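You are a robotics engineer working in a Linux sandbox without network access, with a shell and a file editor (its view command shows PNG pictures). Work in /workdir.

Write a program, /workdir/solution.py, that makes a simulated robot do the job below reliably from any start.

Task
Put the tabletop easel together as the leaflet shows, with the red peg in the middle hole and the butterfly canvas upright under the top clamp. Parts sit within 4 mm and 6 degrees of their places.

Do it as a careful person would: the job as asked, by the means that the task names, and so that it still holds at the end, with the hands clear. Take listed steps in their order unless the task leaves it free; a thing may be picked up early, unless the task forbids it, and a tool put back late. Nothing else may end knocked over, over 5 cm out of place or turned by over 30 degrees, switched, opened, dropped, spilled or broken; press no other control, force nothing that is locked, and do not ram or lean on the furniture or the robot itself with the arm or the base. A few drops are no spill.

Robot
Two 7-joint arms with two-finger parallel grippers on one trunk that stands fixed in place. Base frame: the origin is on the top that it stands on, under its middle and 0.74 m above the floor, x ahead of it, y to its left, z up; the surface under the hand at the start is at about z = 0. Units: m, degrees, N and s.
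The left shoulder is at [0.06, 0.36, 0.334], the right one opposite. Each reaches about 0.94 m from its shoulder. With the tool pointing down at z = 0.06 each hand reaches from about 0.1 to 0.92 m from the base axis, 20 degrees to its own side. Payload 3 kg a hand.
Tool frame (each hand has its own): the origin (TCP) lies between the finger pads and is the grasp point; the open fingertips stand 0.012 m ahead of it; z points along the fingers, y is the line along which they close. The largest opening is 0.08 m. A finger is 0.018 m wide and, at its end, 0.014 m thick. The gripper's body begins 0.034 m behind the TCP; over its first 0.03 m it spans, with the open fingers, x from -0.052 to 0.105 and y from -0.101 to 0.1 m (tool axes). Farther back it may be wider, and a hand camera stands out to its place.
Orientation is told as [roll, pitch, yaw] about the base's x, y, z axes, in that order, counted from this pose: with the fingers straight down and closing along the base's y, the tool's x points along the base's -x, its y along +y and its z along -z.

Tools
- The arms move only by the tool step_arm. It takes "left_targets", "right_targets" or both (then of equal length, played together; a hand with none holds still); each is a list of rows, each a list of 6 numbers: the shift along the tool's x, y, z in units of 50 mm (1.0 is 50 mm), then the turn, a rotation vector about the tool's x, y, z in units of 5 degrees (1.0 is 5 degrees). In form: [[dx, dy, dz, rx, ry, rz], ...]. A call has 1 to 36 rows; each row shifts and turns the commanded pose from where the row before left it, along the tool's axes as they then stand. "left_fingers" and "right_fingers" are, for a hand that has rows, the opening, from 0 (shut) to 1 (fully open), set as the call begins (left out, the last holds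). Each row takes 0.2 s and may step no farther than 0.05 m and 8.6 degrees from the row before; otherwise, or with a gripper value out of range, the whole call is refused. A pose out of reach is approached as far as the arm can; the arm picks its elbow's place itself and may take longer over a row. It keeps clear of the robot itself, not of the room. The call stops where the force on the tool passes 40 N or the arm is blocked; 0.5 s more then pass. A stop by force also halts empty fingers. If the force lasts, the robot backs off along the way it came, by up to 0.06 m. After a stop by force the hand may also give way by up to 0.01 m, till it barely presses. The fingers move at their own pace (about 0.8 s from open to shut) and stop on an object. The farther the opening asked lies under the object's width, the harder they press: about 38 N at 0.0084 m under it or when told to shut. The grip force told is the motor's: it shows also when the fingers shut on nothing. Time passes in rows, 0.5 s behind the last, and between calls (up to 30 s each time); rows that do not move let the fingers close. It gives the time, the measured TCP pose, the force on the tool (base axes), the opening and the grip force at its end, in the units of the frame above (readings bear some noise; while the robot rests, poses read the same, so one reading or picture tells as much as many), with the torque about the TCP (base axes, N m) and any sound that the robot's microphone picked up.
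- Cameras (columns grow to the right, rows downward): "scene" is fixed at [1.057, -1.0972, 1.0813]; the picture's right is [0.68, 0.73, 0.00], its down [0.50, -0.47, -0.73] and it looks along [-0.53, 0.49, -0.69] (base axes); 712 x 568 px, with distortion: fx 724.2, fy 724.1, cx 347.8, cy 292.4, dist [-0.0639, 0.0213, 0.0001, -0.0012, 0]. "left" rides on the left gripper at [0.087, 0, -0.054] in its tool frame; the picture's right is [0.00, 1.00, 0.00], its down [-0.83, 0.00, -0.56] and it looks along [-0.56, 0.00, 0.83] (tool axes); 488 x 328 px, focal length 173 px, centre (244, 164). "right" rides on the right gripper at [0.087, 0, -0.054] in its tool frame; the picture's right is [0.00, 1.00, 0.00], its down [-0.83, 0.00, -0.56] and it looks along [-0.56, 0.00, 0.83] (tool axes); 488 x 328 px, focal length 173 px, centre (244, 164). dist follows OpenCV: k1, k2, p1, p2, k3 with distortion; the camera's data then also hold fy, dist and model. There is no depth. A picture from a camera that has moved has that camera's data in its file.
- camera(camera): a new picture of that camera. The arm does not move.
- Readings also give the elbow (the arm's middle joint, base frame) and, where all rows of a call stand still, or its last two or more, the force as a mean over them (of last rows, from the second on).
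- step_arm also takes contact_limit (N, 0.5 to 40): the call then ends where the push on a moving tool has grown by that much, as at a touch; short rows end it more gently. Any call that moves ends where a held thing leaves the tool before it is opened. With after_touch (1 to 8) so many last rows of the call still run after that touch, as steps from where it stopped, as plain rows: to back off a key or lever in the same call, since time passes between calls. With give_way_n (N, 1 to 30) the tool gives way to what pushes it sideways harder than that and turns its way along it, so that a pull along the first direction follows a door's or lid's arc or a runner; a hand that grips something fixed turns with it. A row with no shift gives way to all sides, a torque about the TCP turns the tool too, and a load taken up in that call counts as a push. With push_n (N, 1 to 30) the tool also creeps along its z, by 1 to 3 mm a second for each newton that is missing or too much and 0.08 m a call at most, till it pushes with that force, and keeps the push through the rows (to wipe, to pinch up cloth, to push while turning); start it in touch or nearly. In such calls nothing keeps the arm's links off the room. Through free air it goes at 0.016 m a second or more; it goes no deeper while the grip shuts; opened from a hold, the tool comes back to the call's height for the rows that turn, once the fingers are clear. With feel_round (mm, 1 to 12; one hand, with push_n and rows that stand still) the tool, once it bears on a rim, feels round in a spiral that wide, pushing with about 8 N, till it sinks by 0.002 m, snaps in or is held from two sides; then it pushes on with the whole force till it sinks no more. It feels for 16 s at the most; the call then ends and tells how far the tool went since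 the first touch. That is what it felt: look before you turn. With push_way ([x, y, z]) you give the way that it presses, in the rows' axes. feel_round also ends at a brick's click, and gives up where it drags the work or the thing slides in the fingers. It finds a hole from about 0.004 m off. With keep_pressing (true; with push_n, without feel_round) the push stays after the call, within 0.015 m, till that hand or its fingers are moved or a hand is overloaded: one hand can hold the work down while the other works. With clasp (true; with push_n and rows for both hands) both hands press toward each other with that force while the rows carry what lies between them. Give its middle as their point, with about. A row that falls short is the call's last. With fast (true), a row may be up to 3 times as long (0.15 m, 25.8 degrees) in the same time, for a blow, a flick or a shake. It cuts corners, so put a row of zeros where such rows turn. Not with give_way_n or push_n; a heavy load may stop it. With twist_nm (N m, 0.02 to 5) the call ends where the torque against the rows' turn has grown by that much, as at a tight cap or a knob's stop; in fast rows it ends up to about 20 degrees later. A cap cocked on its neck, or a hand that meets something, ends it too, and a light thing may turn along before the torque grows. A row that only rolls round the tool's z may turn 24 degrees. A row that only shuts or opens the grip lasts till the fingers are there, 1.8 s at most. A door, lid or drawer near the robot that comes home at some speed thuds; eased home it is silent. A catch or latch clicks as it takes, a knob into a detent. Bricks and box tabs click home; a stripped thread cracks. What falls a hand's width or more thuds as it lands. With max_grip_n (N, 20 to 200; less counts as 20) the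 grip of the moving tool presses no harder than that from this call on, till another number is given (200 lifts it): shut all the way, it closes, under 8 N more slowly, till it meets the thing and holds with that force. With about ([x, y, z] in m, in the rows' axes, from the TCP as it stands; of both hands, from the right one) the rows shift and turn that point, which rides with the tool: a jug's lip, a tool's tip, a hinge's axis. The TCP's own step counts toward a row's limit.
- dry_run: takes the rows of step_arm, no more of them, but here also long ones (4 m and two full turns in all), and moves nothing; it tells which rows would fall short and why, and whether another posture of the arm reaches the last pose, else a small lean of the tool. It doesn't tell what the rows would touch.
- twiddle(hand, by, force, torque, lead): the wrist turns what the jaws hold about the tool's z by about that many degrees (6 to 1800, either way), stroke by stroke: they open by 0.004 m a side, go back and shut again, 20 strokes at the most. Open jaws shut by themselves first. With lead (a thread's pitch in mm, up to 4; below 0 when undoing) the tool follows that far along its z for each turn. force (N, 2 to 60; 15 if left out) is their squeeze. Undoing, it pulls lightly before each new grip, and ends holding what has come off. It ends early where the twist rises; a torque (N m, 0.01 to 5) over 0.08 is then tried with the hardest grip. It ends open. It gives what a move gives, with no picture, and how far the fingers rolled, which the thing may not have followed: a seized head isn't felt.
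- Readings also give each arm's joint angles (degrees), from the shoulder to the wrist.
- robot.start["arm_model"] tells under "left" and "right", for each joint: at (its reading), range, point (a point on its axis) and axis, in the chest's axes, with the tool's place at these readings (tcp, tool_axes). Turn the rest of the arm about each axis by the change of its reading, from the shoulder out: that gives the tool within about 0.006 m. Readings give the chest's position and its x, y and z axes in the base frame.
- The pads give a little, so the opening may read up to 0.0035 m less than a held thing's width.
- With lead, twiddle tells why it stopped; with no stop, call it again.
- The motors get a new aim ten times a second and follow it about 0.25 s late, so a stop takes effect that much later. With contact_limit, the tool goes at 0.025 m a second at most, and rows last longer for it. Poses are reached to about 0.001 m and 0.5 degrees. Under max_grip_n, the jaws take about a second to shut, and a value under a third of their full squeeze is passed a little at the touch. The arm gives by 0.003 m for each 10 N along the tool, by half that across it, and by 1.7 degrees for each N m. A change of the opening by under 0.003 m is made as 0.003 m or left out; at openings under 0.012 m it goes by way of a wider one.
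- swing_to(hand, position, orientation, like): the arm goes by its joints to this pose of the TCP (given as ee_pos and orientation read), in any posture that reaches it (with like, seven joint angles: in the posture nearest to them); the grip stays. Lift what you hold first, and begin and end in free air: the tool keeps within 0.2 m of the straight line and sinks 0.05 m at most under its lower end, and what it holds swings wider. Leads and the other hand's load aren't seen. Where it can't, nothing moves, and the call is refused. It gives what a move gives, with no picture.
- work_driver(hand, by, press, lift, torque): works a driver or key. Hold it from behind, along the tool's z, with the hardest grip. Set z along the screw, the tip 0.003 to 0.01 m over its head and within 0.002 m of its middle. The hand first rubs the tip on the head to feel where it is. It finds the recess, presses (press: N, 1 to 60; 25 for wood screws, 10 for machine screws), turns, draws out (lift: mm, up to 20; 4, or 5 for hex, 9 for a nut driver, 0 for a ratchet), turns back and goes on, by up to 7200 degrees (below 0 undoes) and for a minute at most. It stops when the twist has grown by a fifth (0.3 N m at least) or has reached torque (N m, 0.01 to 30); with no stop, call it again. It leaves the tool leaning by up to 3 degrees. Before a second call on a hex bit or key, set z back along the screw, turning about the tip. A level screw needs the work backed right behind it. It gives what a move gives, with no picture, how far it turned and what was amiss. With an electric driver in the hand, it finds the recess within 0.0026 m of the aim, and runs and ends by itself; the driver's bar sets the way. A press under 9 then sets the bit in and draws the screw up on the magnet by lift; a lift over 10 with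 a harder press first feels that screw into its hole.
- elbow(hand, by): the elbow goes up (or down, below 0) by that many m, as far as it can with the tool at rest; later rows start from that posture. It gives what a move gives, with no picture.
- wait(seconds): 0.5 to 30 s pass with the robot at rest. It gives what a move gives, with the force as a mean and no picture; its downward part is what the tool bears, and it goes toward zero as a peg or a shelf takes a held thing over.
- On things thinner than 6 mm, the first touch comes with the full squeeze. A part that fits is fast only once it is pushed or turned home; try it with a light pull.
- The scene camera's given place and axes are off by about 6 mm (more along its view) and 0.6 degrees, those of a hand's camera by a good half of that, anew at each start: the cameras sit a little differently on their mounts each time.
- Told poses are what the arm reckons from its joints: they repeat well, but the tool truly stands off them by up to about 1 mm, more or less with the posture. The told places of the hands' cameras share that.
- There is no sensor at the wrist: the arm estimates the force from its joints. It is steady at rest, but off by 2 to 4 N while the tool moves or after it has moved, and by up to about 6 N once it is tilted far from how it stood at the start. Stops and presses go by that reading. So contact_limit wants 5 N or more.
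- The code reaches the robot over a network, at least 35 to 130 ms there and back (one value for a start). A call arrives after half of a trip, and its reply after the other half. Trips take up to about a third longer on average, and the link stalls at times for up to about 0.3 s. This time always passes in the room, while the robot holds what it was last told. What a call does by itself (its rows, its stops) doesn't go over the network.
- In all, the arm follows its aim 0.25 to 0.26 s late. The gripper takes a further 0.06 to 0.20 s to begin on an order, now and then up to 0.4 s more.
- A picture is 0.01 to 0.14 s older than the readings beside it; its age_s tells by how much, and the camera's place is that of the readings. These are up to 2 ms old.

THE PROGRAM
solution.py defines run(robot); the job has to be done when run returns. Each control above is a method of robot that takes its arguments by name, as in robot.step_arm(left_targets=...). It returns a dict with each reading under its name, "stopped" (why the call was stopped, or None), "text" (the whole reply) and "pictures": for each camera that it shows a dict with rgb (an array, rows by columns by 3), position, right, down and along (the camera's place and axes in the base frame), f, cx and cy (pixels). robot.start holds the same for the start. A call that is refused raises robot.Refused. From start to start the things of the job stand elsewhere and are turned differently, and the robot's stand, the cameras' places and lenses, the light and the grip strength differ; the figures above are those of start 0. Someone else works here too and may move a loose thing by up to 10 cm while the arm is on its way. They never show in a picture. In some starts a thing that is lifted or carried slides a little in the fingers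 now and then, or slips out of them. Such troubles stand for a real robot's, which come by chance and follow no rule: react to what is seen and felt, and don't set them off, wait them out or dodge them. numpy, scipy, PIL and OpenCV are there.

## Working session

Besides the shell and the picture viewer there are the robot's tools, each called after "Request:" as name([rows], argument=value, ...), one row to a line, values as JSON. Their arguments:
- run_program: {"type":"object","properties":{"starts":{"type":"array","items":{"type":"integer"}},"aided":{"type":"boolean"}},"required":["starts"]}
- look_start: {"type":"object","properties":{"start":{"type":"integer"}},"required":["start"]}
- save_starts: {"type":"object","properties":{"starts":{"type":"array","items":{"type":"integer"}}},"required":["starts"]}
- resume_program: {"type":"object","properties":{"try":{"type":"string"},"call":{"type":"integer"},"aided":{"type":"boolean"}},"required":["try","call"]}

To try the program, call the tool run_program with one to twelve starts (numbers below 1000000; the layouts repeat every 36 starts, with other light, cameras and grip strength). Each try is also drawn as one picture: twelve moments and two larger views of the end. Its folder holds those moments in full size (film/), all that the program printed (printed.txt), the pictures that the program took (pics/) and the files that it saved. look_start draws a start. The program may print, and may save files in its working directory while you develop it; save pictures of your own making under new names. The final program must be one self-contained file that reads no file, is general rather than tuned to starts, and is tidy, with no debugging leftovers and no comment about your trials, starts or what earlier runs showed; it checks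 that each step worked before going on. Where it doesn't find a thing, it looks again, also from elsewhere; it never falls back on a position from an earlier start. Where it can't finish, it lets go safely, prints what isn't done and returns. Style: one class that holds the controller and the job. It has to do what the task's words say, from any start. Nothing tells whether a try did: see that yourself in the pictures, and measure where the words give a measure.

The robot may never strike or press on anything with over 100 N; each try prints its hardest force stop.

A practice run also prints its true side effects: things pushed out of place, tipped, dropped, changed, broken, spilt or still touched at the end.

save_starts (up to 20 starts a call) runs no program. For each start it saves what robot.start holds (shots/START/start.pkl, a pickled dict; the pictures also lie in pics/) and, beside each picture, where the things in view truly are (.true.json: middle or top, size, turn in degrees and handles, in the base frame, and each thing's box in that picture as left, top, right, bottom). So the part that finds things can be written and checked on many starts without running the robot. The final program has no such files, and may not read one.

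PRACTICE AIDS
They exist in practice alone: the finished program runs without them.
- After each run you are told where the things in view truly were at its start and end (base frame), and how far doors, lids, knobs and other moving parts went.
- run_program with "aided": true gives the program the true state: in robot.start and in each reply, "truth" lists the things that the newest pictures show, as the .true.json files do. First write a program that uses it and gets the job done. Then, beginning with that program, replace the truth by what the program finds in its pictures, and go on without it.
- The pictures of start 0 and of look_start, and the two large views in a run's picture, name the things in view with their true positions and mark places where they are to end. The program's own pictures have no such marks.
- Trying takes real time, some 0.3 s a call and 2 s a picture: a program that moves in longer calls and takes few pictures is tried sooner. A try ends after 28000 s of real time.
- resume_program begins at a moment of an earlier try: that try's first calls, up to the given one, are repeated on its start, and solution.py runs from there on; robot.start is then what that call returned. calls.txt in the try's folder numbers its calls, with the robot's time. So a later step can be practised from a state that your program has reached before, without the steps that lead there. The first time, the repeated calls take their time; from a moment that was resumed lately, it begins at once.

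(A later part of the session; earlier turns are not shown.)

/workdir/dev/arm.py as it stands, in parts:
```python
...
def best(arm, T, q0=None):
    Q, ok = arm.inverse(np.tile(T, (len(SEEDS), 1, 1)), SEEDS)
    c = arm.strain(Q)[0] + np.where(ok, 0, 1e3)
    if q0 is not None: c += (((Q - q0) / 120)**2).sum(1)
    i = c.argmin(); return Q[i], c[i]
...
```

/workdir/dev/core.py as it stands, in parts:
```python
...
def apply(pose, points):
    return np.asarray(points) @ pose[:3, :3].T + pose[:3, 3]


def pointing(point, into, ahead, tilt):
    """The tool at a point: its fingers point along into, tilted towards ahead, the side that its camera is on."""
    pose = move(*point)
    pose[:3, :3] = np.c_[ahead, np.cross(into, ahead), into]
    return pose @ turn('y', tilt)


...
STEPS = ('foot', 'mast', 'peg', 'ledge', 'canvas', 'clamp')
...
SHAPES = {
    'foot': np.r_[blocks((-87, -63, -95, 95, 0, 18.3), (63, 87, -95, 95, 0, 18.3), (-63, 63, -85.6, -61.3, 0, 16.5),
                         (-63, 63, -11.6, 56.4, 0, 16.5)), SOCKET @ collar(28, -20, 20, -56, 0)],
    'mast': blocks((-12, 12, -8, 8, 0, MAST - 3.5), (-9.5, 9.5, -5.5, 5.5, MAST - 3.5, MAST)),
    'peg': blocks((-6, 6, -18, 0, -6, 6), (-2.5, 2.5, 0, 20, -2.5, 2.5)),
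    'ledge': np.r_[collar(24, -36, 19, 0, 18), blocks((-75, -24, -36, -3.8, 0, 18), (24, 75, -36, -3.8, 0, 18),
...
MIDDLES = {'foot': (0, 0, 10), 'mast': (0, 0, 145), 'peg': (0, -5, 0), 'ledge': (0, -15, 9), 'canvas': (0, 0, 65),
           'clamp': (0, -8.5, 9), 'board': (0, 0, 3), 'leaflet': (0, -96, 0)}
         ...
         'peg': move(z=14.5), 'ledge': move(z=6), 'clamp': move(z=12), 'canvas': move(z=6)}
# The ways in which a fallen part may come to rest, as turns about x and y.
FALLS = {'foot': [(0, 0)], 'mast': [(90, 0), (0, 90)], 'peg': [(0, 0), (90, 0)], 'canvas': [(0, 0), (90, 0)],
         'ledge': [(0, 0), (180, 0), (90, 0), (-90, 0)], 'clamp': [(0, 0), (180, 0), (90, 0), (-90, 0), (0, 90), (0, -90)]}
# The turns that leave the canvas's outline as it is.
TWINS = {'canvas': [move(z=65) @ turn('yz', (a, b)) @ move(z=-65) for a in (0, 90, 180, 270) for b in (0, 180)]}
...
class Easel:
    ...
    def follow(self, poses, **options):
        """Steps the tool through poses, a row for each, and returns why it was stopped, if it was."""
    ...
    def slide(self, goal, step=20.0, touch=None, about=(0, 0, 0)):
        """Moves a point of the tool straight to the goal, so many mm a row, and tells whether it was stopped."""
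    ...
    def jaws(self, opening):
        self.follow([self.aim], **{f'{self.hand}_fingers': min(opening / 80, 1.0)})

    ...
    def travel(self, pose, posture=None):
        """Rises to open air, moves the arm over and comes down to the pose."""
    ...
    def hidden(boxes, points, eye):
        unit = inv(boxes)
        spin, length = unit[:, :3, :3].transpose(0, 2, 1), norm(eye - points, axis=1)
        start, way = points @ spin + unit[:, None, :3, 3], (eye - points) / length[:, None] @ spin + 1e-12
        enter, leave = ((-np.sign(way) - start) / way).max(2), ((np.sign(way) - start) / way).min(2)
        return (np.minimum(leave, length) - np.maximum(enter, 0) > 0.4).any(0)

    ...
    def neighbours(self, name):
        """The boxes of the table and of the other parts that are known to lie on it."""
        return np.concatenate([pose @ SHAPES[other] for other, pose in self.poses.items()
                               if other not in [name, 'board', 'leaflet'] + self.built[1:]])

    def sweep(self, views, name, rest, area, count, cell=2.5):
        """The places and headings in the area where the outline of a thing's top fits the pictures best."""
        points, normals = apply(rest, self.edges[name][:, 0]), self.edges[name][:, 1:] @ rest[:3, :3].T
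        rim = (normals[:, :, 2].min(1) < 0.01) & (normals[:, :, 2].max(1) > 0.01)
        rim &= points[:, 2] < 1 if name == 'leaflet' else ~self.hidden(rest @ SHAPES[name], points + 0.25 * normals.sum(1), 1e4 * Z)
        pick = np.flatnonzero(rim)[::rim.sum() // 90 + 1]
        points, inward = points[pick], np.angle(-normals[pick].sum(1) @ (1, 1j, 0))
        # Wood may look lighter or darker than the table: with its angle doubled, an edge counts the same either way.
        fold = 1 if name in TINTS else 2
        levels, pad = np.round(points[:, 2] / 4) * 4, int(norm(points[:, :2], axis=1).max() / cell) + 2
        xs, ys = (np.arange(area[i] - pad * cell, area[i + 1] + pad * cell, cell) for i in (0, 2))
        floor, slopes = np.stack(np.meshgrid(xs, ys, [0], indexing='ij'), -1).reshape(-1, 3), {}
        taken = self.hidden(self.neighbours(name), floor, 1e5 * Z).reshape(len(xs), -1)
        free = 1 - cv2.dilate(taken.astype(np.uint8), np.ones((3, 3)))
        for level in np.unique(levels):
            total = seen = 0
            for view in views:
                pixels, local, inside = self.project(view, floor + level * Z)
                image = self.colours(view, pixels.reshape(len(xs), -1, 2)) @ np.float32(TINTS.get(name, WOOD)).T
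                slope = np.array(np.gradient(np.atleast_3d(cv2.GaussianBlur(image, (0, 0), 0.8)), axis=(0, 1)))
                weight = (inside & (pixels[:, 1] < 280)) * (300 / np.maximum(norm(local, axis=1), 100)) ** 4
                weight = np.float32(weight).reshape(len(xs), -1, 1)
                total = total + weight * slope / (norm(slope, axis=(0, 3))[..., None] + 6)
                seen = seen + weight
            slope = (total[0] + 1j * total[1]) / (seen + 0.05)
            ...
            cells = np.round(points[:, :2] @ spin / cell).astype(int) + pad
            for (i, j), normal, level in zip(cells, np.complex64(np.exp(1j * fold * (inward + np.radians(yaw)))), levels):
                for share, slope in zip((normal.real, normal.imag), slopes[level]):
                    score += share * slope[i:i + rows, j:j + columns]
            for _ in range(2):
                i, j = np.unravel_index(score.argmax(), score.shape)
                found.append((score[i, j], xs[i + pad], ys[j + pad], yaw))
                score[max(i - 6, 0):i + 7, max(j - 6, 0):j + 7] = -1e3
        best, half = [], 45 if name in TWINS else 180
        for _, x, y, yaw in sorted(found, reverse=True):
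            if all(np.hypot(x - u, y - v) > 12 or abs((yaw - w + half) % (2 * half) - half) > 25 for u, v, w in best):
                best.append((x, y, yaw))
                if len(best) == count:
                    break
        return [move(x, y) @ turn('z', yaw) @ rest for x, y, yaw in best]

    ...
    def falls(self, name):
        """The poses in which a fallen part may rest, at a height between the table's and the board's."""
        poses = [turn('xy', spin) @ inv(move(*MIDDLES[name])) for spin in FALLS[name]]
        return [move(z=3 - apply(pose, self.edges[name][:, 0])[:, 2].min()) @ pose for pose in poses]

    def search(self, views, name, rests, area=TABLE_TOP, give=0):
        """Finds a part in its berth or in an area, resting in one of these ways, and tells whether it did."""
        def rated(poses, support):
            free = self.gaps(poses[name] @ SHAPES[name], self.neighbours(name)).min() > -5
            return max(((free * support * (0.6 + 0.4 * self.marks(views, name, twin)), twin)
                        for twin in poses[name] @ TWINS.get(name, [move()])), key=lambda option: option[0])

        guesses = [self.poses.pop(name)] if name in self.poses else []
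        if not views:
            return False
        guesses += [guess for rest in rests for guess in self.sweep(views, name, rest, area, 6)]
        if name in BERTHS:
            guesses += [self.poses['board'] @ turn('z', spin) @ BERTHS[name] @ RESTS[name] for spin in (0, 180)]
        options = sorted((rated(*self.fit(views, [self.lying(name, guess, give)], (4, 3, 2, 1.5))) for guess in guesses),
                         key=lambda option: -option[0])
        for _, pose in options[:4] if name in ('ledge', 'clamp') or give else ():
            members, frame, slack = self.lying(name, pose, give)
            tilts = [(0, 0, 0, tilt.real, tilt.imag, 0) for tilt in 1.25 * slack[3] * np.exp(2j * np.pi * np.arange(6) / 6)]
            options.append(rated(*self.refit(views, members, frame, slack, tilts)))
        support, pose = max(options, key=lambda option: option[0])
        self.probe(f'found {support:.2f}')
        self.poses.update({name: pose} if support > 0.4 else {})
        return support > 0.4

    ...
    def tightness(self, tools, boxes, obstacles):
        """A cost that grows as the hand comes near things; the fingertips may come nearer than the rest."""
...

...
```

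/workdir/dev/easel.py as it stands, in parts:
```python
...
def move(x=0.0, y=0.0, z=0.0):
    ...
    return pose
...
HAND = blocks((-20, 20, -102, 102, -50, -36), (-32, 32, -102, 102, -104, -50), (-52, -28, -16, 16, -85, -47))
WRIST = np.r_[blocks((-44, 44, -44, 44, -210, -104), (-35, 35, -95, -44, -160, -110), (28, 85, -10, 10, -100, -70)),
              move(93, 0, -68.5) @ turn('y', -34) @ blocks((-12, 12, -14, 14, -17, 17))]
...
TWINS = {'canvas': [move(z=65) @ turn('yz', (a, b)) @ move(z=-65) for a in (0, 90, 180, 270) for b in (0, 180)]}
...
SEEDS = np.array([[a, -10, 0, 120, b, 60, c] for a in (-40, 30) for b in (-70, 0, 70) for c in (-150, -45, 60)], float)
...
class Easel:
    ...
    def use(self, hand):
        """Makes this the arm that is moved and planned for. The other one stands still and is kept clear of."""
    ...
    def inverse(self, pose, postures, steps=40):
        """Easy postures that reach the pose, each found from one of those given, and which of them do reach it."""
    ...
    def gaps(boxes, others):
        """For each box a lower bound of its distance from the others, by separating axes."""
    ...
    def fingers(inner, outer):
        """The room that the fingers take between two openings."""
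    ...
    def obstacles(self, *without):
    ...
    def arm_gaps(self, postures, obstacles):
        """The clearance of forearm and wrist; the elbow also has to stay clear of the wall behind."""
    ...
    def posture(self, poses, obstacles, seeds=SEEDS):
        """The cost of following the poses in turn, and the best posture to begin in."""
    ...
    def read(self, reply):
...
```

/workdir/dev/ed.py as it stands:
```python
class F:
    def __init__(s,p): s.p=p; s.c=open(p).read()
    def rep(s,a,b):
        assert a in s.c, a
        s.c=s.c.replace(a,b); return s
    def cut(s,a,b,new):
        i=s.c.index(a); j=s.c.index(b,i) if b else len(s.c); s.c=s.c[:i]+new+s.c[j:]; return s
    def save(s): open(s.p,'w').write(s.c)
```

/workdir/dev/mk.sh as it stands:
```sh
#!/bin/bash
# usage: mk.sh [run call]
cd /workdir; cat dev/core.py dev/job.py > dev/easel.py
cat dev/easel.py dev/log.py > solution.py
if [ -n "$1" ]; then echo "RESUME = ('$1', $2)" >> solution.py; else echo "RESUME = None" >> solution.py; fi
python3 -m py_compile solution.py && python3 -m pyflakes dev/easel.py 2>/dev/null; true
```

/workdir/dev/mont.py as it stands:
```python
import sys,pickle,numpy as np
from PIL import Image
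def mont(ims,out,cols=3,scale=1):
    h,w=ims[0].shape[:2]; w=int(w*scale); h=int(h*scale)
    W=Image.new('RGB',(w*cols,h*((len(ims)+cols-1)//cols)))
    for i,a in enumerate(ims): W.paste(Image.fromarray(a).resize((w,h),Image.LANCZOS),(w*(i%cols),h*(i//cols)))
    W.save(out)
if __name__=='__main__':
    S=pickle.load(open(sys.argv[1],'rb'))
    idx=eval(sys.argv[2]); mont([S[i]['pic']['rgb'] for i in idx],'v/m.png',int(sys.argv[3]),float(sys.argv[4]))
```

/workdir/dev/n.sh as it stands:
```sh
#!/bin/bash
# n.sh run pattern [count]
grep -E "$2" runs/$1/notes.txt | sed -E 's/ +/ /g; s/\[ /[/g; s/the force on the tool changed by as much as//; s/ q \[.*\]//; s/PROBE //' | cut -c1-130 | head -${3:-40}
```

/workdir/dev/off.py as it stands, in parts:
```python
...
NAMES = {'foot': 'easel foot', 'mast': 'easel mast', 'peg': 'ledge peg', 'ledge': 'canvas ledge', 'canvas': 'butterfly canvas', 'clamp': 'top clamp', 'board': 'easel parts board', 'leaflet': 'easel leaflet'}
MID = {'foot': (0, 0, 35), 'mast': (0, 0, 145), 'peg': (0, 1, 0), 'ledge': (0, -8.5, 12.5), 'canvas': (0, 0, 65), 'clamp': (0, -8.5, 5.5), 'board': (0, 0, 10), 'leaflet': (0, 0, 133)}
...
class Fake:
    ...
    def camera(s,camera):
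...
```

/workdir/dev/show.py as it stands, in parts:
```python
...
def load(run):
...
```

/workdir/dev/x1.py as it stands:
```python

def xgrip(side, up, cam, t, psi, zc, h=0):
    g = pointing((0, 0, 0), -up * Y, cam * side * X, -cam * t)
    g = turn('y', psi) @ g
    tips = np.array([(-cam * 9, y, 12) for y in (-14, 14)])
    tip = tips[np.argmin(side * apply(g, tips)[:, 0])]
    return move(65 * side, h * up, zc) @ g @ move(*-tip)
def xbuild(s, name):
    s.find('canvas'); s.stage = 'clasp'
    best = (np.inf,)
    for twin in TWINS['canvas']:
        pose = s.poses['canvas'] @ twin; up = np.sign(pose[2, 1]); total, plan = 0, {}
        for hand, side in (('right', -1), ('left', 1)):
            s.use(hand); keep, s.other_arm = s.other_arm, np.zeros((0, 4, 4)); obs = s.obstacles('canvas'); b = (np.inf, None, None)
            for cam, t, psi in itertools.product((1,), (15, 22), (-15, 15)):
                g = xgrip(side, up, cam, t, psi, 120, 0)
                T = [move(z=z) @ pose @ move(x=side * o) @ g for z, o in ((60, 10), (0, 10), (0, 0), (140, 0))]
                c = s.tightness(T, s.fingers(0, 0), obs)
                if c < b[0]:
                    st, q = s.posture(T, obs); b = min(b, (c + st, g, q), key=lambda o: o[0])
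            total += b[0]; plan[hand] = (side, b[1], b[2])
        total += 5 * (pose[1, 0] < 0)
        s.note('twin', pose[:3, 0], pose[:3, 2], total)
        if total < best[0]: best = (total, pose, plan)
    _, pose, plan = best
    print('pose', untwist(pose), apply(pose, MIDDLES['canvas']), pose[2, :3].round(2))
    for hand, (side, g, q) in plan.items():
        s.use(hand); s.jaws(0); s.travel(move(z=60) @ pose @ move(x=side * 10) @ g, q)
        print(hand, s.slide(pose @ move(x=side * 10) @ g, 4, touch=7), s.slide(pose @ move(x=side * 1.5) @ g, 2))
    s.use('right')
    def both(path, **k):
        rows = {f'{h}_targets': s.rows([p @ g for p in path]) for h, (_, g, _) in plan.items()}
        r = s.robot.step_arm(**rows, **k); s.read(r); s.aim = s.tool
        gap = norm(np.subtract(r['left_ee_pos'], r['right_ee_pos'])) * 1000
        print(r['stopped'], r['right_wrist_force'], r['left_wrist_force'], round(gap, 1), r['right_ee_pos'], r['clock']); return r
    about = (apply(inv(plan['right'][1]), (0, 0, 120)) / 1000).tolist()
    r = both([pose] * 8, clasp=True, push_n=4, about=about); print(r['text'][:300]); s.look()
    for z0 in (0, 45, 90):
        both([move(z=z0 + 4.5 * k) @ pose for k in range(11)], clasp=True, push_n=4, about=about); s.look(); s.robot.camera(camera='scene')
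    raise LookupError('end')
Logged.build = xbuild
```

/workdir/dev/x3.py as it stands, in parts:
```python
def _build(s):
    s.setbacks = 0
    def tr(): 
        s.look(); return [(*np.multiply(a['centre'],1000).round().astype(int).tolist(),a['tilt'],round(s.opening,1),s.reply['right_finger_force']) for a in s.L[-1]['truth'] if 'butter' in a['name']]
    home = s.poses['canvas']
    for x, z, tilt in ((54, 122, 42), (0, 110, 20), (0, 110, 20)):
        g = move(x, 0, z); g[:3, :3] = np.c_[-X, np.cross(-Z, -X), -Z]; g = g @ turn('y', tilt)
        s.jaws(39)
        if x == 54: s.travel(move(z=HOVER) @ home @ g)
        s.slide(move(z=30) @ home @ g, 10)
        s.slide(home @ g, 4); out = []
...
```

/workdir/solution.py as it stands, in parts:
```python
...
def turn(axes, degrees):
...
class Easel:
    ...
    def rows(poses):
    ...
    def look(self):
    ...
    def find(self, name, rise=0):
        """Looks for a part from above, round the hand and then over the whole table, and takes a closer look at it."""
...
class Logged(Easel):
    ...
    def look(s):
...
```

View /workdir/v/m.png

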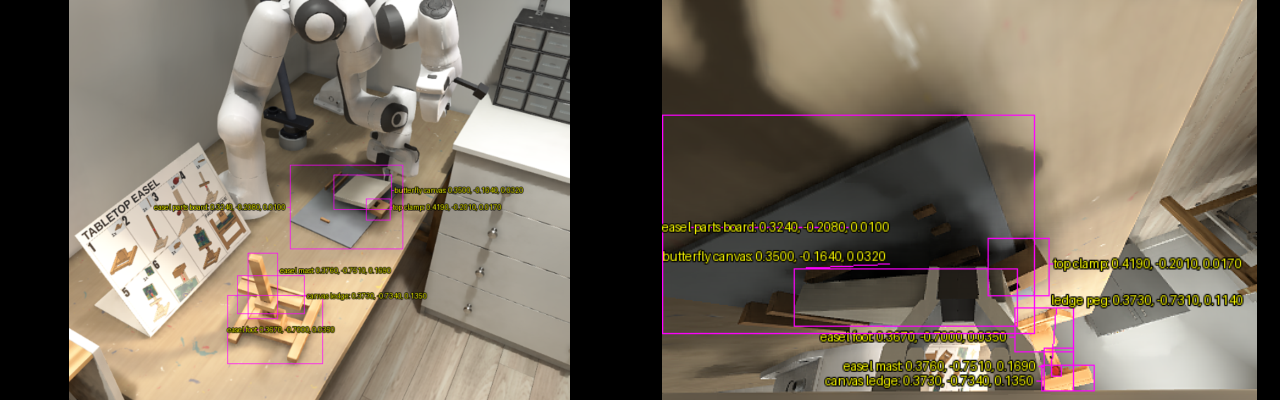

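```bash
cd /workdir && cat > /tmp/t.py <<'E'
import sys; sys.path.insert(0,'dev')
from show import *
exec(open('dev/x1.py').read().split('def xbuild')[0])
D,E,view=load('035_start78'); E.poses=D['poses']; E.reply=D['L'][-1]['read']
for twin in TWINS['canvas']:
    pose=E.poses['canvas']@twin; up=np.sign(pose[2,1])
    if pose[1,0]<0.5: continue
    print(pose[:3,0],pose[:3,2])
    for hand,side in (('right',-1),('left',1)):
        E.use(hand); E.other_arm=np.zeros((0,4,4)); obs=E.obstacles('canvas')
        for t,psi in itertools.product((15,22),(-15,15)):
            g=xgrip(side,up,1,t,psi,120,0); T=[move(z=z)@pose@move(x=side*o)@g for z,o in ((60,10),(0,10),(0,0),(140,0))]
            q,ok=E.inverse(T[2],SEEDS)
            print(' ',hand,t,psi,E.gaps(np.array(T)[:,None]@np.r_[E.fingers(0,0)[:1],HAND,WRIST],obs).min(0).round(),ok.sum(),E.arm_gaps(q[ok],obs).max(initial=-99).round(),E.posture(T,obs)[0].round(1))
E
python3 /tmp/t.py
```

```text
[0.2 1.  0. ] [ 1.  -0.2  0.2]
  right 15 -15 [ 19.  32.  37.  71.  96. 124.  66.  45.] 9 59.0 inf
  right 15 15 [ 17.  33.  38.  65.  99. 126.  68.  52.] 16 58.0 inf
  right 22 -15 [ 20.  31.  32.  71.  85. 113.  55.  31.] 10 53.0 inf
  right 22 15 [ 17.  31.  31.  65.  90. 117.  63.  45.] 16 53.0 inf
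  left 15 -15 [30. 38. 36. 64. 80. 78. 82. 62.] 12 47.0 0.3
  left 15 15 [33. 45. 44. 71. 89. 92. 80. 59.] 16 59.0 0.3
  left 22 -15 [28. 41. 38. 65. 58. 63. 74. 57.] 13 48.0 0.4
  left 22 15 [31. 40. 48. 70. 65. 82. 70. 53.] 16 63.0 0.5
[0.2 1.  0. ] [-1.   0.2 -0.2]
  right 15 -15 [  2.  22.  10.  49.  41. 101.  52.  32.] 7 41.0 inf
  right 15 15 [ 6. 32. 18. 56. 29. 99. 45. 28.] 1 42.0 inf
  right 22 -15 [ 0. 22.  9. 49. 44. 92. 38. 21.] 5 33.0 inf
  right 22 15 [ 4. 26. 13. 55. 23. 89. 31. 14.] 4 36.0 inf
  left 15 -15 [ 9. 31. 30. 62. 70. 87. 63. 46.] 16 53.0 0.6
  left 15 15 [ 8. 33. 33. 57. 74. 92. 65. 54.] 14 51.0 0.5
  left 22 -15 [ 9. 33. 30. 62. 80. 78. 56. 38.] 16 47.0 1.7
  left 22 15 [ 6. 31. 33. 57. 77. 84. 60. 44.] 14 47.0 0.9
```

```bash
cd /workdir && cat >> /tmp/t.py <<'E'
E.use('right'); E.other_arm=np.zeros((0,4,4)); obs=E.obstacles('canvas')
pose=[E.poses['canvas']@t for t in TWINS['canvas'] if (E.poses['canvas']@t)[1,0]>.5][0]; up=np.sign(pose[2,1]); side=-1
g=xgrip(side,up,1,15,15,120,0); q=SEEDS
for i,T in enumerate([move(z=z)@pose@move(x=side*o)@g for z,o in ((60,10),(0,10),(0,0),(140,0))]):
    q,ok=E.inverse(T,q,20 if i else 40); print(T[:3,3],ok.astype(int),E.arm_gaps(q,obs).round().astype(int),q[ok][:1].round())
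E
python3 /tmp/t.py | tail -4
```

```text
[ 376.2 -261.3  106.1] [1 0 0 1 1 0 1 1 0 0 0 1 1 0 0 1 1 1] [65 57 65 65 65 72 65 65 71 56 65 84 65 53 63 65 65 64] [[  29.   -3.   -2.  166.   88.    9. -157.]]
[ 376.2 -261.3   46.1] [1 1 0 1 1 0 1 1 0 1 0 1 1 1 1 1 1 1] [58 33 30 58 58 58 58 58 58 33 29 42 58 35 29 58 58 58] [[  33.   12.   -8.  157.  118.   12. -188.]]
[ 377.8 -251.4   46.6] [1 1 1 1 1 0 1 1 0 1 1 1 1 1 1 1 1 1] [58 41 37 58 58 58 58 58 58 41 38 41 58 42 39 58 58 58] [[  38.   13.  -11.  156.  118.   12. -187.]]
[ 377.8 -251.4  186.6] [0 0 0 0 0 0 0 0 0 0 0 1 0 0 0 0 0 0] [108 109 110 107 108 164 107 107 164 109 110 153 108 109 110 107 108 109] [[   2.   -3.   -1.  148. -145.  -27.   54.]]
```

```bash
cd /workdir && python3 - <<'E'
import sys; sys.path.insert(0,'dev')
from ed import F
F('dev/x1.py').rep("def xgrip(side, up, cam, t, psi, zc, h=0):","def xgrip(side, up, cam, t, psi, zc, h=0, r=0):").rep("g = turn('y', psi) @ g","g = turn('y', psi) @ turn('x', r) @ g").rep("for cam, t, psi in itertools.product((1,), (15, 22), (-15, 15)):","for cam, t, psi, r in itertools.product((1,), (10, 20), (-15, 15), (0, -14, 14)):").rep("120, 0)\n                T","120, 0, r)\n                T").rep("total += 5 * (pose[1, 0] < 0)","total += 50 * (pose[1, 0] < 0)").save()
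E
dev/mk.sh 034_start78 373; cat dev/x1.py >> solution.py
```

```text
(no output)
```

Request:
resume_program(try="034_start78", call=373, aided=true)

```text
start 78: the program ran to its end; ended at 834 s after 40 calls; force stops 0; side effects: none; picture: runs/036_start78/film.png
truly, at the start (base frame, m): easel foot middle [0.333, -0.565, 0.035], turned -136.0 degrees; easel mast middle [0.309, -0.209, 0.021], turned 175.0 degrees; ledge peg middle [0.388, -0.095, 0.015], turned 85.0 degrees; canvas ledge middle [0.409, -0.312, 0.019], turned 145.0 degrees; butterfly canvas middle [0.249, -0.144, 0.071], turned 85.0 degrees; top clamp middle [0.408, -0.2, 0.019], turned 86.0 degrees; easel parts board middle [0.324, -0.21, 0.01], turned 85.0 degrees; easel leaflet middle [0.054, -0.682, 0.133], turned 85.0 degrees
truly, at the end (base frame, m): easel foot middle [0.367, -0.7, 0.035], turned -170.0 degrees; easel mast middle [0.376, -0.751, 0.169], turned -170.0 degrees; canvas ledge middle [0.373, -0.734, 0.135], turned -170.0 degrees; butterfly canvas middle [0.462, -0.299, 0.026], turned 61.0 degrees; top clamp middle [0.419, -0.202, 0.017], turned 85.0 degrees; easel parts board middle [0.324, -0.208, 0.01], turned 86.0 degrees
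pose [ 287.7 -154.2   17.    65.1   51.9   69.3] [ 350.2 -165.    31.5] [0.1 1.  0.2]
right False False
left False False
None [-1.0, -4.6, 0.8] [0.2, 2.9, 1.7] 157.3 [0.4002, -0.2535, 0.0493] 822.4
clock: 822.4
left_ee_pos: [0.4276, -0.0988, 0.0577]
left_orientation: [-1.0, -10.4, -84.5]
left_wrist_force: [0.2, 2.9, 1.7]
left_mean force: [-0.29, 2.28, 1.48]
left_ft_torque: [0.04, -0.06, 0.05]
left_grip_width: 0.0
left_finger_force: 27.2
left_joint angles: [39.0, 31.6, 11.3, 123.6, 3.4, 17.5, -
None [-1.1, -4.0, -1.0] [0.7, 3.2, 1.3] 156.6 [0.4003, -0.2528, 0.0941] 825.1
None [-0.2, -3.1, -0.4] [-0.8, 2.3, 0.7] 157.0 [0.4003, -0.2525, 0.1392] 828.0
None [-1.0, -4.0, -0.7] [0.7, 2.9, 1.2] 157.1 [0.4006, -0.2526, 0.1837] 830.8
Stopped: end. Not in place: canvas, clamp.
built 4 cpu 9
```

```bash
cd /workdir && ls runs/036_start78/pics | tail -9; cat > dev/pm.py <<'E'
import sys,glob,cv2,numpy as np; sys.path.insert(0,'dev')
from mont import mont
run,pat,n,crop,sc=sys.argv[1],sys.argv[2],int(sys.argv[3]),eval(sys.argv[4]),float(sys.argv[5])
ims=[cv2.resize(cv2.imread(p)[crop[2]:crop[3],crop[0]:crop[1],::-1].copy(),None,fx=sc,fy=sc) for p in sorted(glob.glob(f'runs/{run}/pics/*{pat}.png'))[-n:]]
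mont(ims,'v/m.png',min(n,4),1)
E
python3 dev/pm.py 036_start78 scene 3 "(280,560,80,360)" 1.4
```

```text
457_scene.png
459_right.json
459_right.png
460_scene.json
460_scene.png
462_right.json
462_right.png
463_scene.json
463_scene.png
```

View /workdir/v/m.png

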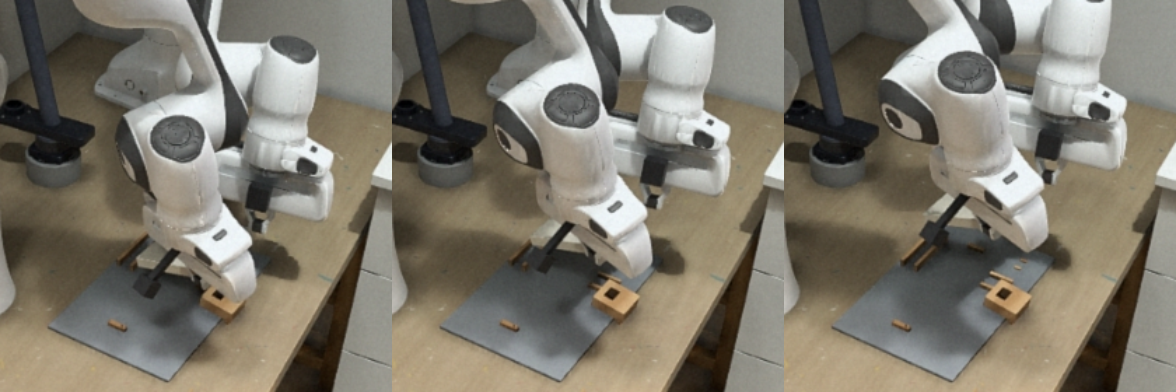

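```bash
cd /workdir && python3 dev/pm.py 036_start78 right 4 "(0,488,0,328)" 0.66; python3 - <<'E'
import pickle
D=pickle.load(open('/workdir/runs/036_start78/log.pkl','rb'))
for x in D['L'][-4:]: print([(t['centre'],t.get('size'),t['yaw'],{k:v for k,v in t.items() if k not in ('centre','size','yaw','name','box')}) for t in x['truth'] if 'butter' in t['name']])
E
```

```text
[([0.35, -0.164, 0.032], [0.13, 0.017, 0.13], 80.0, {'tilt': 77, 'foot_top_z': [0.006, 0.057]})]
[([0.351, -0.164, 0.072], [0.13, 0.017, 0.13], 81.0, {'tilt': 74, 'foot_top_z': [0.043, 0.102]})]
[([0.351, -0.164, 0.116], [0.13, 0.017, 0.13], 81.0, {'tilt': 72, 'foot_top_z': [0.086, 0.147]})]
[([0.351, -0.164, 0.159], [0.13, 0.017, 0.13], 81.0, {'tilt': 71, 'foot_top_z': [0.127, 0.191]})]
```

View /workdir/v/m.png

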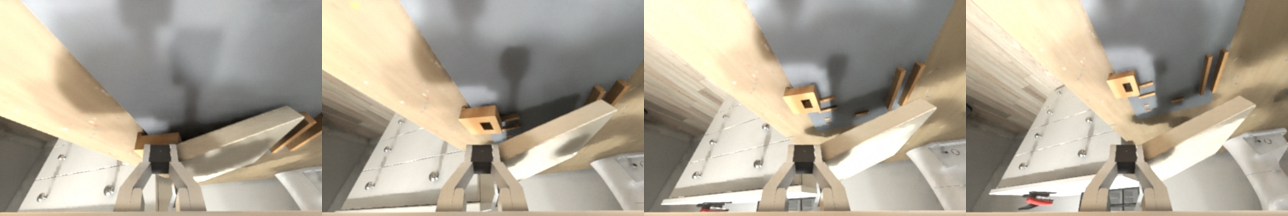

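```bash
cd /workdir && python3 - <<'E'
import sys; sys.path.insert(0,'dev')
from ed import F
F('dev/x1.py').rep("def both(path, **k):","def both(path, rock=None, **k):").rep("s.rows([p @ g for p in path]) for h, (_, g, _) in plan.items()}","s.rows([p @ move(z=120) @ turn('x', side * a) @ move(z=-120) @ g for p, a in zip(path, rock or [0] * 99)]) for h, (side, g, _) in plan.items()}").cut("    for z0 in (0, 45, 90):","    raise LookupError",'''    def tr():
        s.look(); print([(t['centre'], t['yaw'], t['tilt'], t['foot_top_z']) for t in s.L[-1]['truth'] if 'butter' in t['name']])
    both([move(z=5 * k) @ pose for k in range(25)], clasp=True, push_n=4, about=about); tr()
    top = move(z=120) @ pose
    for k in range(5):
        both([top] * 17, [0, 2.5, 5, 7.5, 10, 7.5, 5, 2.5, 0, -2.5, -5, -7.5, -10, -7.5, -5, -2.5, 0], clasp=True, push_n=4, about=about); tr()
    s.robot.camera(camera='scene')
''').rep("; print(r['text'][:300])","").save()
E
dev/mk.sh 034_start78 373; cat dev/x1.py >> solution.py
```

```text
(no output)
```

Request:
resume_program(try="034_start78", call=373, aided=true)

```text
start 78: the program ran to its end; ended at 852 s after 44 calls; force stops 0; side effects: none; picture: runs/037_start78/film.png
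truly, at the start (base frame, m): easel foot middle [0.333, -0.565, 0.035], turned -136.0 degrees; easel mast middle [0.309, -0.209, 0.021], turned 175.0 degrees; ledge peg middle [0.388, -0.095, 0.015], turned 85.0 degrees; canvas ledge middle [0.409, -0.312, 0.019], turned 145.0 degrees; butterfly canvas middle [0.249, -0.144, 0.071], turned 85.0 degrees; top clamp middle [0.408, -0.2, 0.019], turned 86.0 degrees; easel parts board middle [0.324, -0.21, 0.01], turned 85.0 degrees; easel leaflet middle [0.054, -0.682, 0.133], turned 85.0 degrees
truly, at the end (base frame, m): easel foot middle [0.367, -0.7, 0.035], turned -170.0 degrees; easel mast middle [0.376, -0.751, 0.169], turned -170.0 degrees; canvas ledge middle [0.373, -0.734, 0.135], turned -170.0 degrees; butterfly canvas middle [0.473, -0.251, 0.026], turned 60.0 degrees; top clamp middle [0.428, -0.198, 0.016], turned 91.0 degrees; easel parts board middle [0.324, -0.208, 0.01], turned 86.0 degrees
pose [ 288.  -154.1   17.1   65.1   51.9   69.3] [ 350.4 -165.    31.7] [0.1 1.  0.2]
right False False
left False False
None [-1.0, -3.2, 0.3] [-0.5, 3.8, -0.2] 157.6 [0.4004, -0.2536, 0.0494] 823.0
None [-1.2, -5.4, -0.7] [1.3, 3.4, -0.8] 156.4 [0.4004, -0.2528, 0.1696] 828.5
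[([0.35, -0.164, 0.148], 80.0, 74, [0.12, 0.176])]
None [-1.1, -4.5, -1.4] [-2.1, 2.5, 0.2] 157.0 [0.4014, -0.2535, 0.1692] 832.6
[([0.371, -0.166, 0.118], 80.0, 37, [0.058, 0.178])]
None [-1.1, -3.6, -1.0] [-2.3, 4.1, -0.4] 157.3 [0.4012, -0.2534, 0.1694] 836.5
[([0.404, -0.171, 0.108], 81.0, 3, [0.039, 0.176])]
None [-1.4, -4.0, -0.2] [0.1, 2.3, 2.0] 156.5 [0.4013, -0.2536, 0.1693] 840.4
[([0.404, -0.171, 0.107], 81.0, 3, [0.039, 0.175])]
None [-1.5, -4.6, -1.5] [-1.1, 3.2, 0.4] 156.7 [0.4016, -0.2534, 0.1697] 844.3
[([0.404, -0.171, 0.107], 81.0, 3, [0.039, 0.175])]
None [-0.8, -5.7, -0.4] [-0.7, 4.4, 0.8] 156.5 [0.4013, -0.253, 0.1697] 848.2
[([0.404, -0.171, 0.106], 80.0, 3, [0.038, 0.175])]
Stopped: end. Not in place: canvas, clamp.
built 4 cpu 10
```

```bash
cd /workdir && cat > /tmp/e.py <<'E'
import sys; sys.path.insert(0,'dev')
from ed import F
f=F('dev/core.py')
f.rep('''        taken = self.hidden(self.neighbours(name), floor, 1e5 * Z).reshape(len(xs), -1)
        free = 1 - cv2.dilate(taken.astype(np.uint8), np.ones((3, 3)))
        for level in np.unique(levels):
            total = seen = 0
''','''        taken = self.hidden(self.neighbours(name), floor + max(levels.min() - 17, 0) * Z, 1e5 * Z).reshape(len(xs), -1)
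        free = 1 - cv2.dilate(taken.astype(np.uint8), np.ones((3, 3)))
        for level in np.unique(levels):
            total = seen = 0
''')
f.rep('''        """The poses in which a fallen part may rest, at a height between the table's and the board's."""
        poses = [turn('xy', spin) @ inv(move(*MIDDLES[name])) for spin in FALLS[name]]
        return [move(z=3 - apply(pose, self.edges[name][:, 0])[:, 2].min()) @ pose for pose in poses]
''','''        """The poses in which a fallen part may rest: on the table or the board, and a long one also on top of things."""
        poses = [turn('xy', spin) @ inv(move(*MIDDLES[name])) for spin in FALLS[name]]
        poses = [move(z=3 - apply(pose, self.edges[name][:, 0])[:, 2].min()) @ pose for pose in poses]
        return poses + [move(z=17) @ poses[-1]] * (name in ('mast', 'ledge', 'canvas'))
''')
f.save()
E
python3 /tmp/e.py; dev/mk.sh; cat > dev/t54.py <<'E'
"""replay searches of a run: t54.py run name"""
from show import *
D,E,view=load(sys.argv[1]); name=sys.argv[2]
for ids in eval(sys.argv[3]):
    V=[view(i) for i in ids]; tr=[t for i in ids for t in (D['L'][i]['truth'] or []) if t['name']==NAMES[name]]
    E.poses.pop(name,None); log=[]; E.probe=log.append; t=time.process_time(); ok=E.search(V,name,E.falls(name),give=12)
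    print(ids,ok,log,apply(E.poses[name],MID[name]) if ok else '',E.poses[name][2,:3].round(2).tolist() if ok else '',[(t['centre'],t.get('tilt')) for t in tr[:1]],round(time.process_time()-t,1))
E
export OMP_NUM_THREADS=1; python3 dev/t54.py 034_start77 canvas "[[33,34],[35,36,37],[38,39,40,41],[42,43,44],range(45,51)]"; grep -E "search\] refit" runs/034_start78/notes.txt | tail -24 | awk 'NR%4==1' | cut -c1-100
```

```text
[33, 34] True ['found 0.81'] [ 218.3 -596.9   27. ] [0.04, -0.97, 0.26] [([0.218, -0.598, 0.026], 76)] 2.2
[35, 36, 37] False ['found 0.37']   [([0.218, -0.598, 0.026], 76)] 2.5
[38, 39, 40, 41] True ['found 0.77'] [ 218.2 -597.4   27. ] [0.05, -0.97, 0.25] [([0.218, -0.598, 0.026], 76)] 2.9
[42, 43, 44] False ['found 0.38']   [([0.218, -0.598, 0.026], 76)] 2.7
range(45, 51) True ['found 0.66'] [ 218.1 -598.6   26.2] [0.04, -0.97, 0.22] [([0.218, -0.598, 0.026], 76)] 3.4
[473 search] refit v [126, 127] 0.70 canvas [-0.   0.  -0.  -0.  -0.1  0. ]
[482 search] refit v [128, 129, 130, 131] 0.77 canvas [ 0. -0.  0. -0.  0. -0.]
[505 search] refit v [136, 137] 0.30 canvas [ 1.5  1.6 10.6 -1.3 -3.3  0.3]
[512 search] refit v [138, 139, 140] 0.28 canvas [ 2.3 -7.9 -6.2 -0.  -9.9  9.5]
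[520 search] refit v [141, 142, 143] 0.40 canvas [ 0.6  3.5  4.5 -4.2 -5.4  1.3]
[536 search] refit v [144, 145, 146, 147, 148, 149] 0.16 canvas [-2.2  2.1 -0.8  0.3 -4.1 -2.2]
```

```bash
cd /workdir && export OMP_NUM_THREADS=1; python3 dev/t54.py 034_start78 canvas "[[136,137],[138,139,140],[141,142,143],range(144,150)]"; python3 dev/show.py 034_start78 "[136,137,138,139]" 2 1.2
```

```text
[136, 137] False ['found 0.22']   [([0.375, -0.248, 0.027], 81)] 2.4
[138, 139, 140] False ['found 0.21']   [([0.375, -0.248, 0.027], 81)] 2.7
[141, 142, 143] False ['found 0.31']   [([0.375, -0.248, 0.027], 81)] 2.4
range(144, 150) False ['found 0.28']   [([0.375, -0.248, 0.027], 81)] 3.3
```

View /workdir/v/m.png

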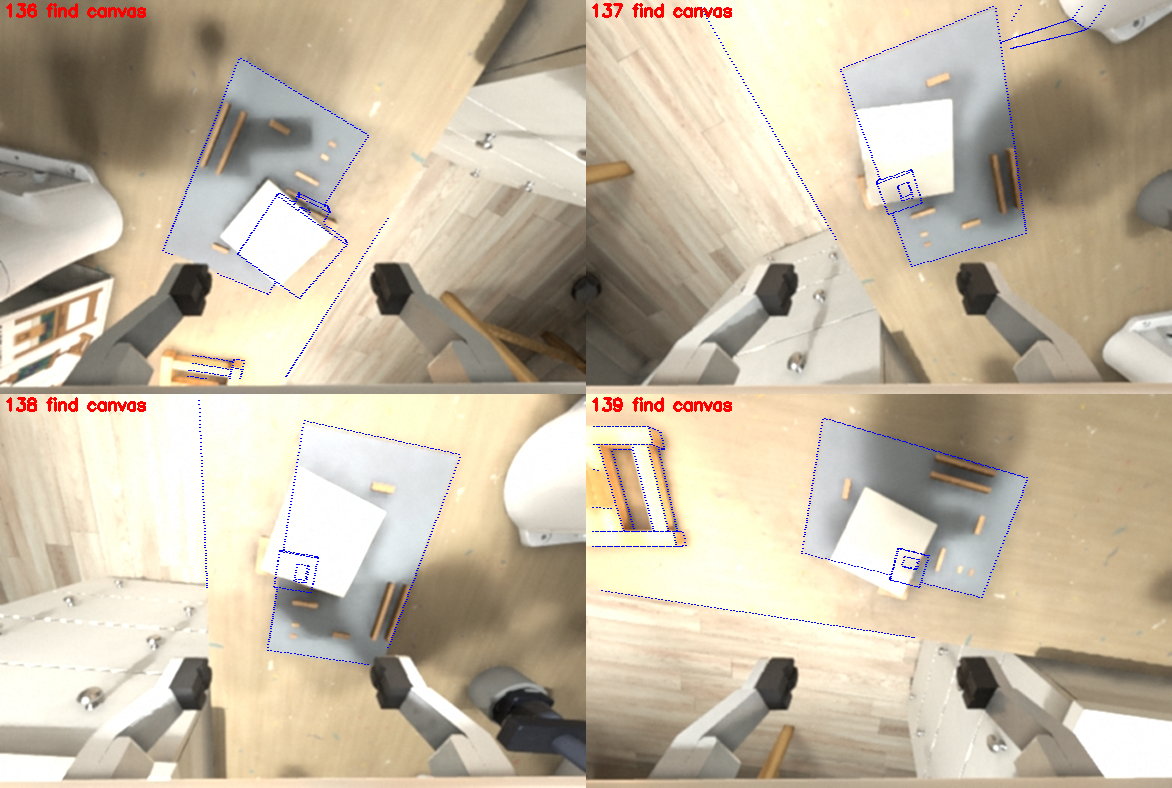

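```bash
cd /workdir && cat > /tmp/e.py <<'E'
import sys; sys.path.insert(0,'dev')
from ed import F
f=F('dev/core.py')
f.cut('''        """The boxes of the table and of the other parts''','''    def sweep(''','''        """The boxes of things that a part cannot overlap. A big part may have shoved the loose ones aside."""
        others = ['table', 'foot'] + list(STEPS[max(len(self.built), 1):]) * (name not in ('mast', 'canvas'))
        return np.concatenate([pose @ SHAPES[other] for other, pose in self.poses.items() if other in others and other != name])

''').save()
E
python3 /tmp/e.py; dev/mk.sh; export OMP_NUM_THREADS=1; python3 dev/t54.py 034_start78 canvas "[[136,137],[138,139,140],[141,142,143],range(144,150)]"
cat > dev/x2.py <<'E'

def xbuild(s, name):
    s.find('canvas'); s.stage = 'drag'
    def tr():
        s.look(); print(s.tool[:3, 3], s.reply['right_wrist_force'], [(t['centre'], t['yaw'], t.get('tilt')) for t in s.L[-1]['truth'] if 'butter' in t['name'] or 'foot' in t['name']])
    m = apply(s.poses['canvas'], MIDDLES['canvas']); obs = s.obstacles('canvas'); best = (np.inf,)
    for heading, tilt in itertools.product(range(0, 360, 30), (0, -15, 15)):
        T = pointing(m + 22 * Z, -Z, turn('z', heading)[:3, 0], tilt); P = [move(z=60) @ T, T, move(40, 110) @ T]
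        c = s.tightness(P, s.fingers(0, 0), obs) + abs(tilt) / 15
        if c < best[0]:
            st, q = s.posture(P, obs); best = min(best, (c + st, T, q), key=lambda o: o[0])
    _, T, q = best
    s.jaws(0); s.travel(move(z=60) @ T, q); tr(); s.slide(move(z=3) @ T, 4, touch=7)
    print(s.follow([s.aim] * 6, push_n=4)); tr()
    for k in range(3):
        a = s.aim; print(s.follow([move(1.3 * j, 3.7 * j) @ a for j in range(1, 11)], push_n=4)); s.aim = s.tool; tr()
    raise LookupError('end')
Logged.build = xbuild
E
dev/mk.sh 034_start77 146; cat dev/x2.py >> solution.py
```

```text
[136, 137] True ['found 0.60'] [ 375.2 -248.9   27.1] [0.17, 0.99, -0.04] [([0.375, -0.248, 0.027], 81)] 2.4
[138, 139, 140] True ['found 0.59'] [ 375.9 -248.5   27.5] [0.04, 0.99, 0.17] [([0.375, -0.248, 0.027], 81)] 2.6
[141, 142, 143] True ['found 0.49'] [ 374.5 -245.8   25.5] [0.16, 0.99, -0.05] [([0.375, -0.248, 0.027], 81)] 2.4
range(144, 150) True ['found 0.55'] [ 375.9 -248.7   27.7] [0.16, 0.99, -0.04] [([0.375, -0.248, 0.027], 81)] 3.6
```

Request:
resume_program(try="034_start77", call=146, aided=true)

```text
start 77: the program ran to its end; ended at 371 s after 48 calls; force stops 0; side effects: none; picture: runs/038_start77/film.png
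truly, at the start (base frame, m): easel foot middle [0.241, -0.554, 0.035], turned -130.0 degrees; easel mast middle [0.238, -0.21, 0.021], turned -177.0 degrees; ledge peg middle [0.301, -0.087, 0.015], turned 93.0 degrees; canvas ledge middle [0.326, -0.309, 0.019], turned -74.0 degrees; butterfly canvas middle [0.17, -0.153, 0.071], turned 93.0 degrees; top clamp middle [0.358, -0.158, 0.015], turned -149.0 degrees; easel parts board middle [0.253, -0.209, 0.01], turned 93.0 degrees
truly, at the end (base frame, m): easel foot middle [0.294, -0.69, 0.035], turned -170.0 degrees; easel mast middle [0.303, -0.741, 0.169], turned -170.0 degrees; canvas ledge middle [0.3, -0.725, 0.135], turned -170.0 degrees; butterfly canvas middle [0.218, -0.598, 0.026], turned -162.0 degrees; top clamp middle [0.358, -0.158, 0.015], turned -149.0 degrees; easel parts board middle [0.253, -0.209, 0.01], turned 93.0 degrees
Stopped: the canvas is not to be found. Not in place: canvas, clamp.
built 4 cpu 13
```

```bash
cd /workdir && dev/n.sh 038_start77 "search|TROUBLE" 40; python3 dev/show.py 038_start77 "[0,1,2,3,4,5]" 3 0.85
```

```text
[158 search] refit v [0, 1] 0.44 canvas [0. 0.1 1. -0.2 -1.5 0.8]
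[158 search] refit v [0, 1] 0.39 canvas [-2. -0.4 0.5 -0.5 4.7 2.2]
[158 search] refit v [0, 1] 0.32 canvas [4.2 -4.8 2.4 -3. 2.5 1.9]
[158 search] refit v [0, 1] 0.30 canvas [4.4 5.2 -7.5 -1.8 -1.6 -1.2]
[158 search] found 0.35
[166 search] refit v [2, 3, 4] 0.40 canvas [-1.3 -1.5 -1.7 2.1 -3.1 -1.5]
[166 search] refit v [2, 3, 4] 0.50 canvas [-8. -13.6 -11.2 -2. 9.2 -1.5]
[166 search] refit v [2, 3, 4] 0.28 canvas [-6.2 -11. 15.9 -2.2 2.2 1.5]
[166 search] refit v [2, 3, 4] 0.32 canvas [-4.2 -15.5 23.7 -9. -2.3 0.1]
[166 search] found 0.30
[174 search] refit v [5, 6, 7] 0.63 canvas [-5.3 0.4 -4.6 -11. -2.2 3.1]
[174 search] refit v [5, 6, 7] 0.42 canvas [-0.2 -0.1 -2.4 -0.4 3.1 -1.1]
[174 search] refit v [5, 6, 7] 0.35 canvas [0.2 0.6 -3.7 -1.2 4.1 0.9]
[174 search] refit v [5, 6, 7] 0.50 canvas [-1. 5. -3.6 4. -2.1 0.2]
[174 search] found 0.38
[192 search] refit v [8, 9, 10, 11, 12, 13] 0.54 canvas [-1.9 -0.9 -2.9 -12.3 -0.1 0.7]
[192 search] refit v [8, 9, 10, 11, 12, 13] 0.41 canvas [0.9 -1.9 0.5 2.3 4.6 1. ]
[192 search] refit v [8, 9, 10, 11, 12, 13] 0.35 canvas [-2.4 -1.9 -2.6 1.8 -6.6 -1.4]
[192 search] refit v [8, 9, 10, 11, 12, 13] 0.28 canvas [-1.9 3.9 -3.6 -4. -3.6 -1.1]
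[192 search] found 0.33
[192 find canvas] TROUBLE the canvas is not to be found
```

View /workdir/v/m.png

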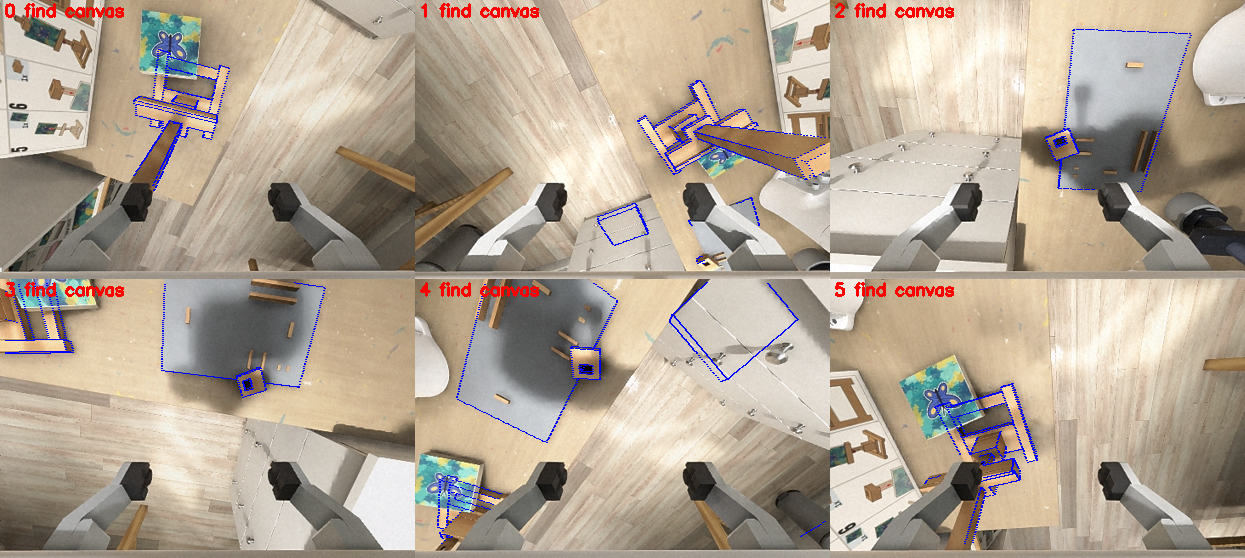

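```bash
cd /workdir && cat > /tmp/e.py <<'E'
import sys; sys.path.insert(0,'dev')
from ed import F
f=F('dev/core.py')
f.cut("# The ways in which a fallen part","# The turns that leave",'''# The ways in which a fallen part may come to rest: turns about x and y, and the height of what it lies on.
FALLS = {'foot': [(0, 0, 3)], 'mast': [(90, 0, 3), (0, 90, 3), (90, 0, 18), (0, 90, 18)], 'peg': [(0, 0, 3), (90, 0, 3)],
         'ledge': [(x, 0, 3) for x in (0, 180, 90, -90)] + [(0, 0, 18)],
         'canvas': [(x, 0, 3) for x in (0, 25, 45, 62, 74, 82, 90)] + [(90, 0, 20)],
         'clamp': [(x, 0, 3) for x in (0, 180, 90, -90)] + [(0, 90, 3), (0, -90, 3)]}
''')
f.cut('''        """The poses in which a fallen part may rest''','''    def search(''','''        poses = [(turn('xy', spin) @ inv(move(*MIDDLES[name])), height) for *spin, height in FALLS[name]]
        return [move(z=height - apply(pose, self.edges[name][:, 0])[:, 2].min()) @ pose for pose, height in poses]

''')
f.rep("best, half = [], 45 if name in TWINS else 180","best, half = [], 45 if name in TWINS and np.abs(rest[2, :3]).max() > 0.999 else 180")
f.save()
E
python3 /tmp/e.py; dev/mk.sh; export OMP_NUM_THREADS=1; python3 dev/t54.py 034_start78 canvas "[[136,137],[138,139,140],[141,142,143],range(144,150)]" & python3 dev/t54.py 038_start77 canvas "[[0,1],[2,3,4],[5,6,7],range(8,14)]"; wait
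```

```text
[136, 137] True ['found 0.60'] [ 375.2 -248.9   27.1] [0.03, 0.99, 0.17] [([0.375, -0.248, 0.027], 81)] 8.9
[138, 139, 140] True ['found 0.59'] [ 375.9 -248.5   27.5] [0.04, 0.99, 0.17] [([0.375, -0.248, 0.027], 81)] 10.8
[141, 142, 143] True ['found 0.49'] [ 374.5 -245.8   25.5] [0.16, 0.99, -0.05] [([0.375, -0.248, 0.027], 81)] 9.7
range(144, 150) True ['found 0.55'] [ 375.8 -248.7   27.7] [0.16, 0.99, -0.04] [([0.375, -0.248, 0.027], 81)] 16.4
[0, 1] True ['found 0.83'] [ 218.7 -596.6   27. ] [0.04, -0.96, 0.26] [([0.218, -0.598, 0.026], 76)] 8.7
[2, 3, 4] True ['found 0.74'] [ 216.9 -599.7   24.9] [0.05, -0.96, 0.26] [([0.218, -0.598, 0.026], 76)] 10.8
[5, 6, 7] True ['found 0.78'] [ 217.9 -597.1   25.9] [0.05, -0.97, 0.26] [([0.218, -0.598, 0.026], 76)] 10.5
range(8, 14) True ['found 0.75'] [ 218.5 -597.6   26.6] [0.04, -0.97, 0.25] [([0.218, -0.598, 0.026], 76)] 16.6
```

```bash
cd /workdir && dev/mk.sh 034_start77 146; cat dev/x2.py >> solution.py
```

```text
(no output)
```

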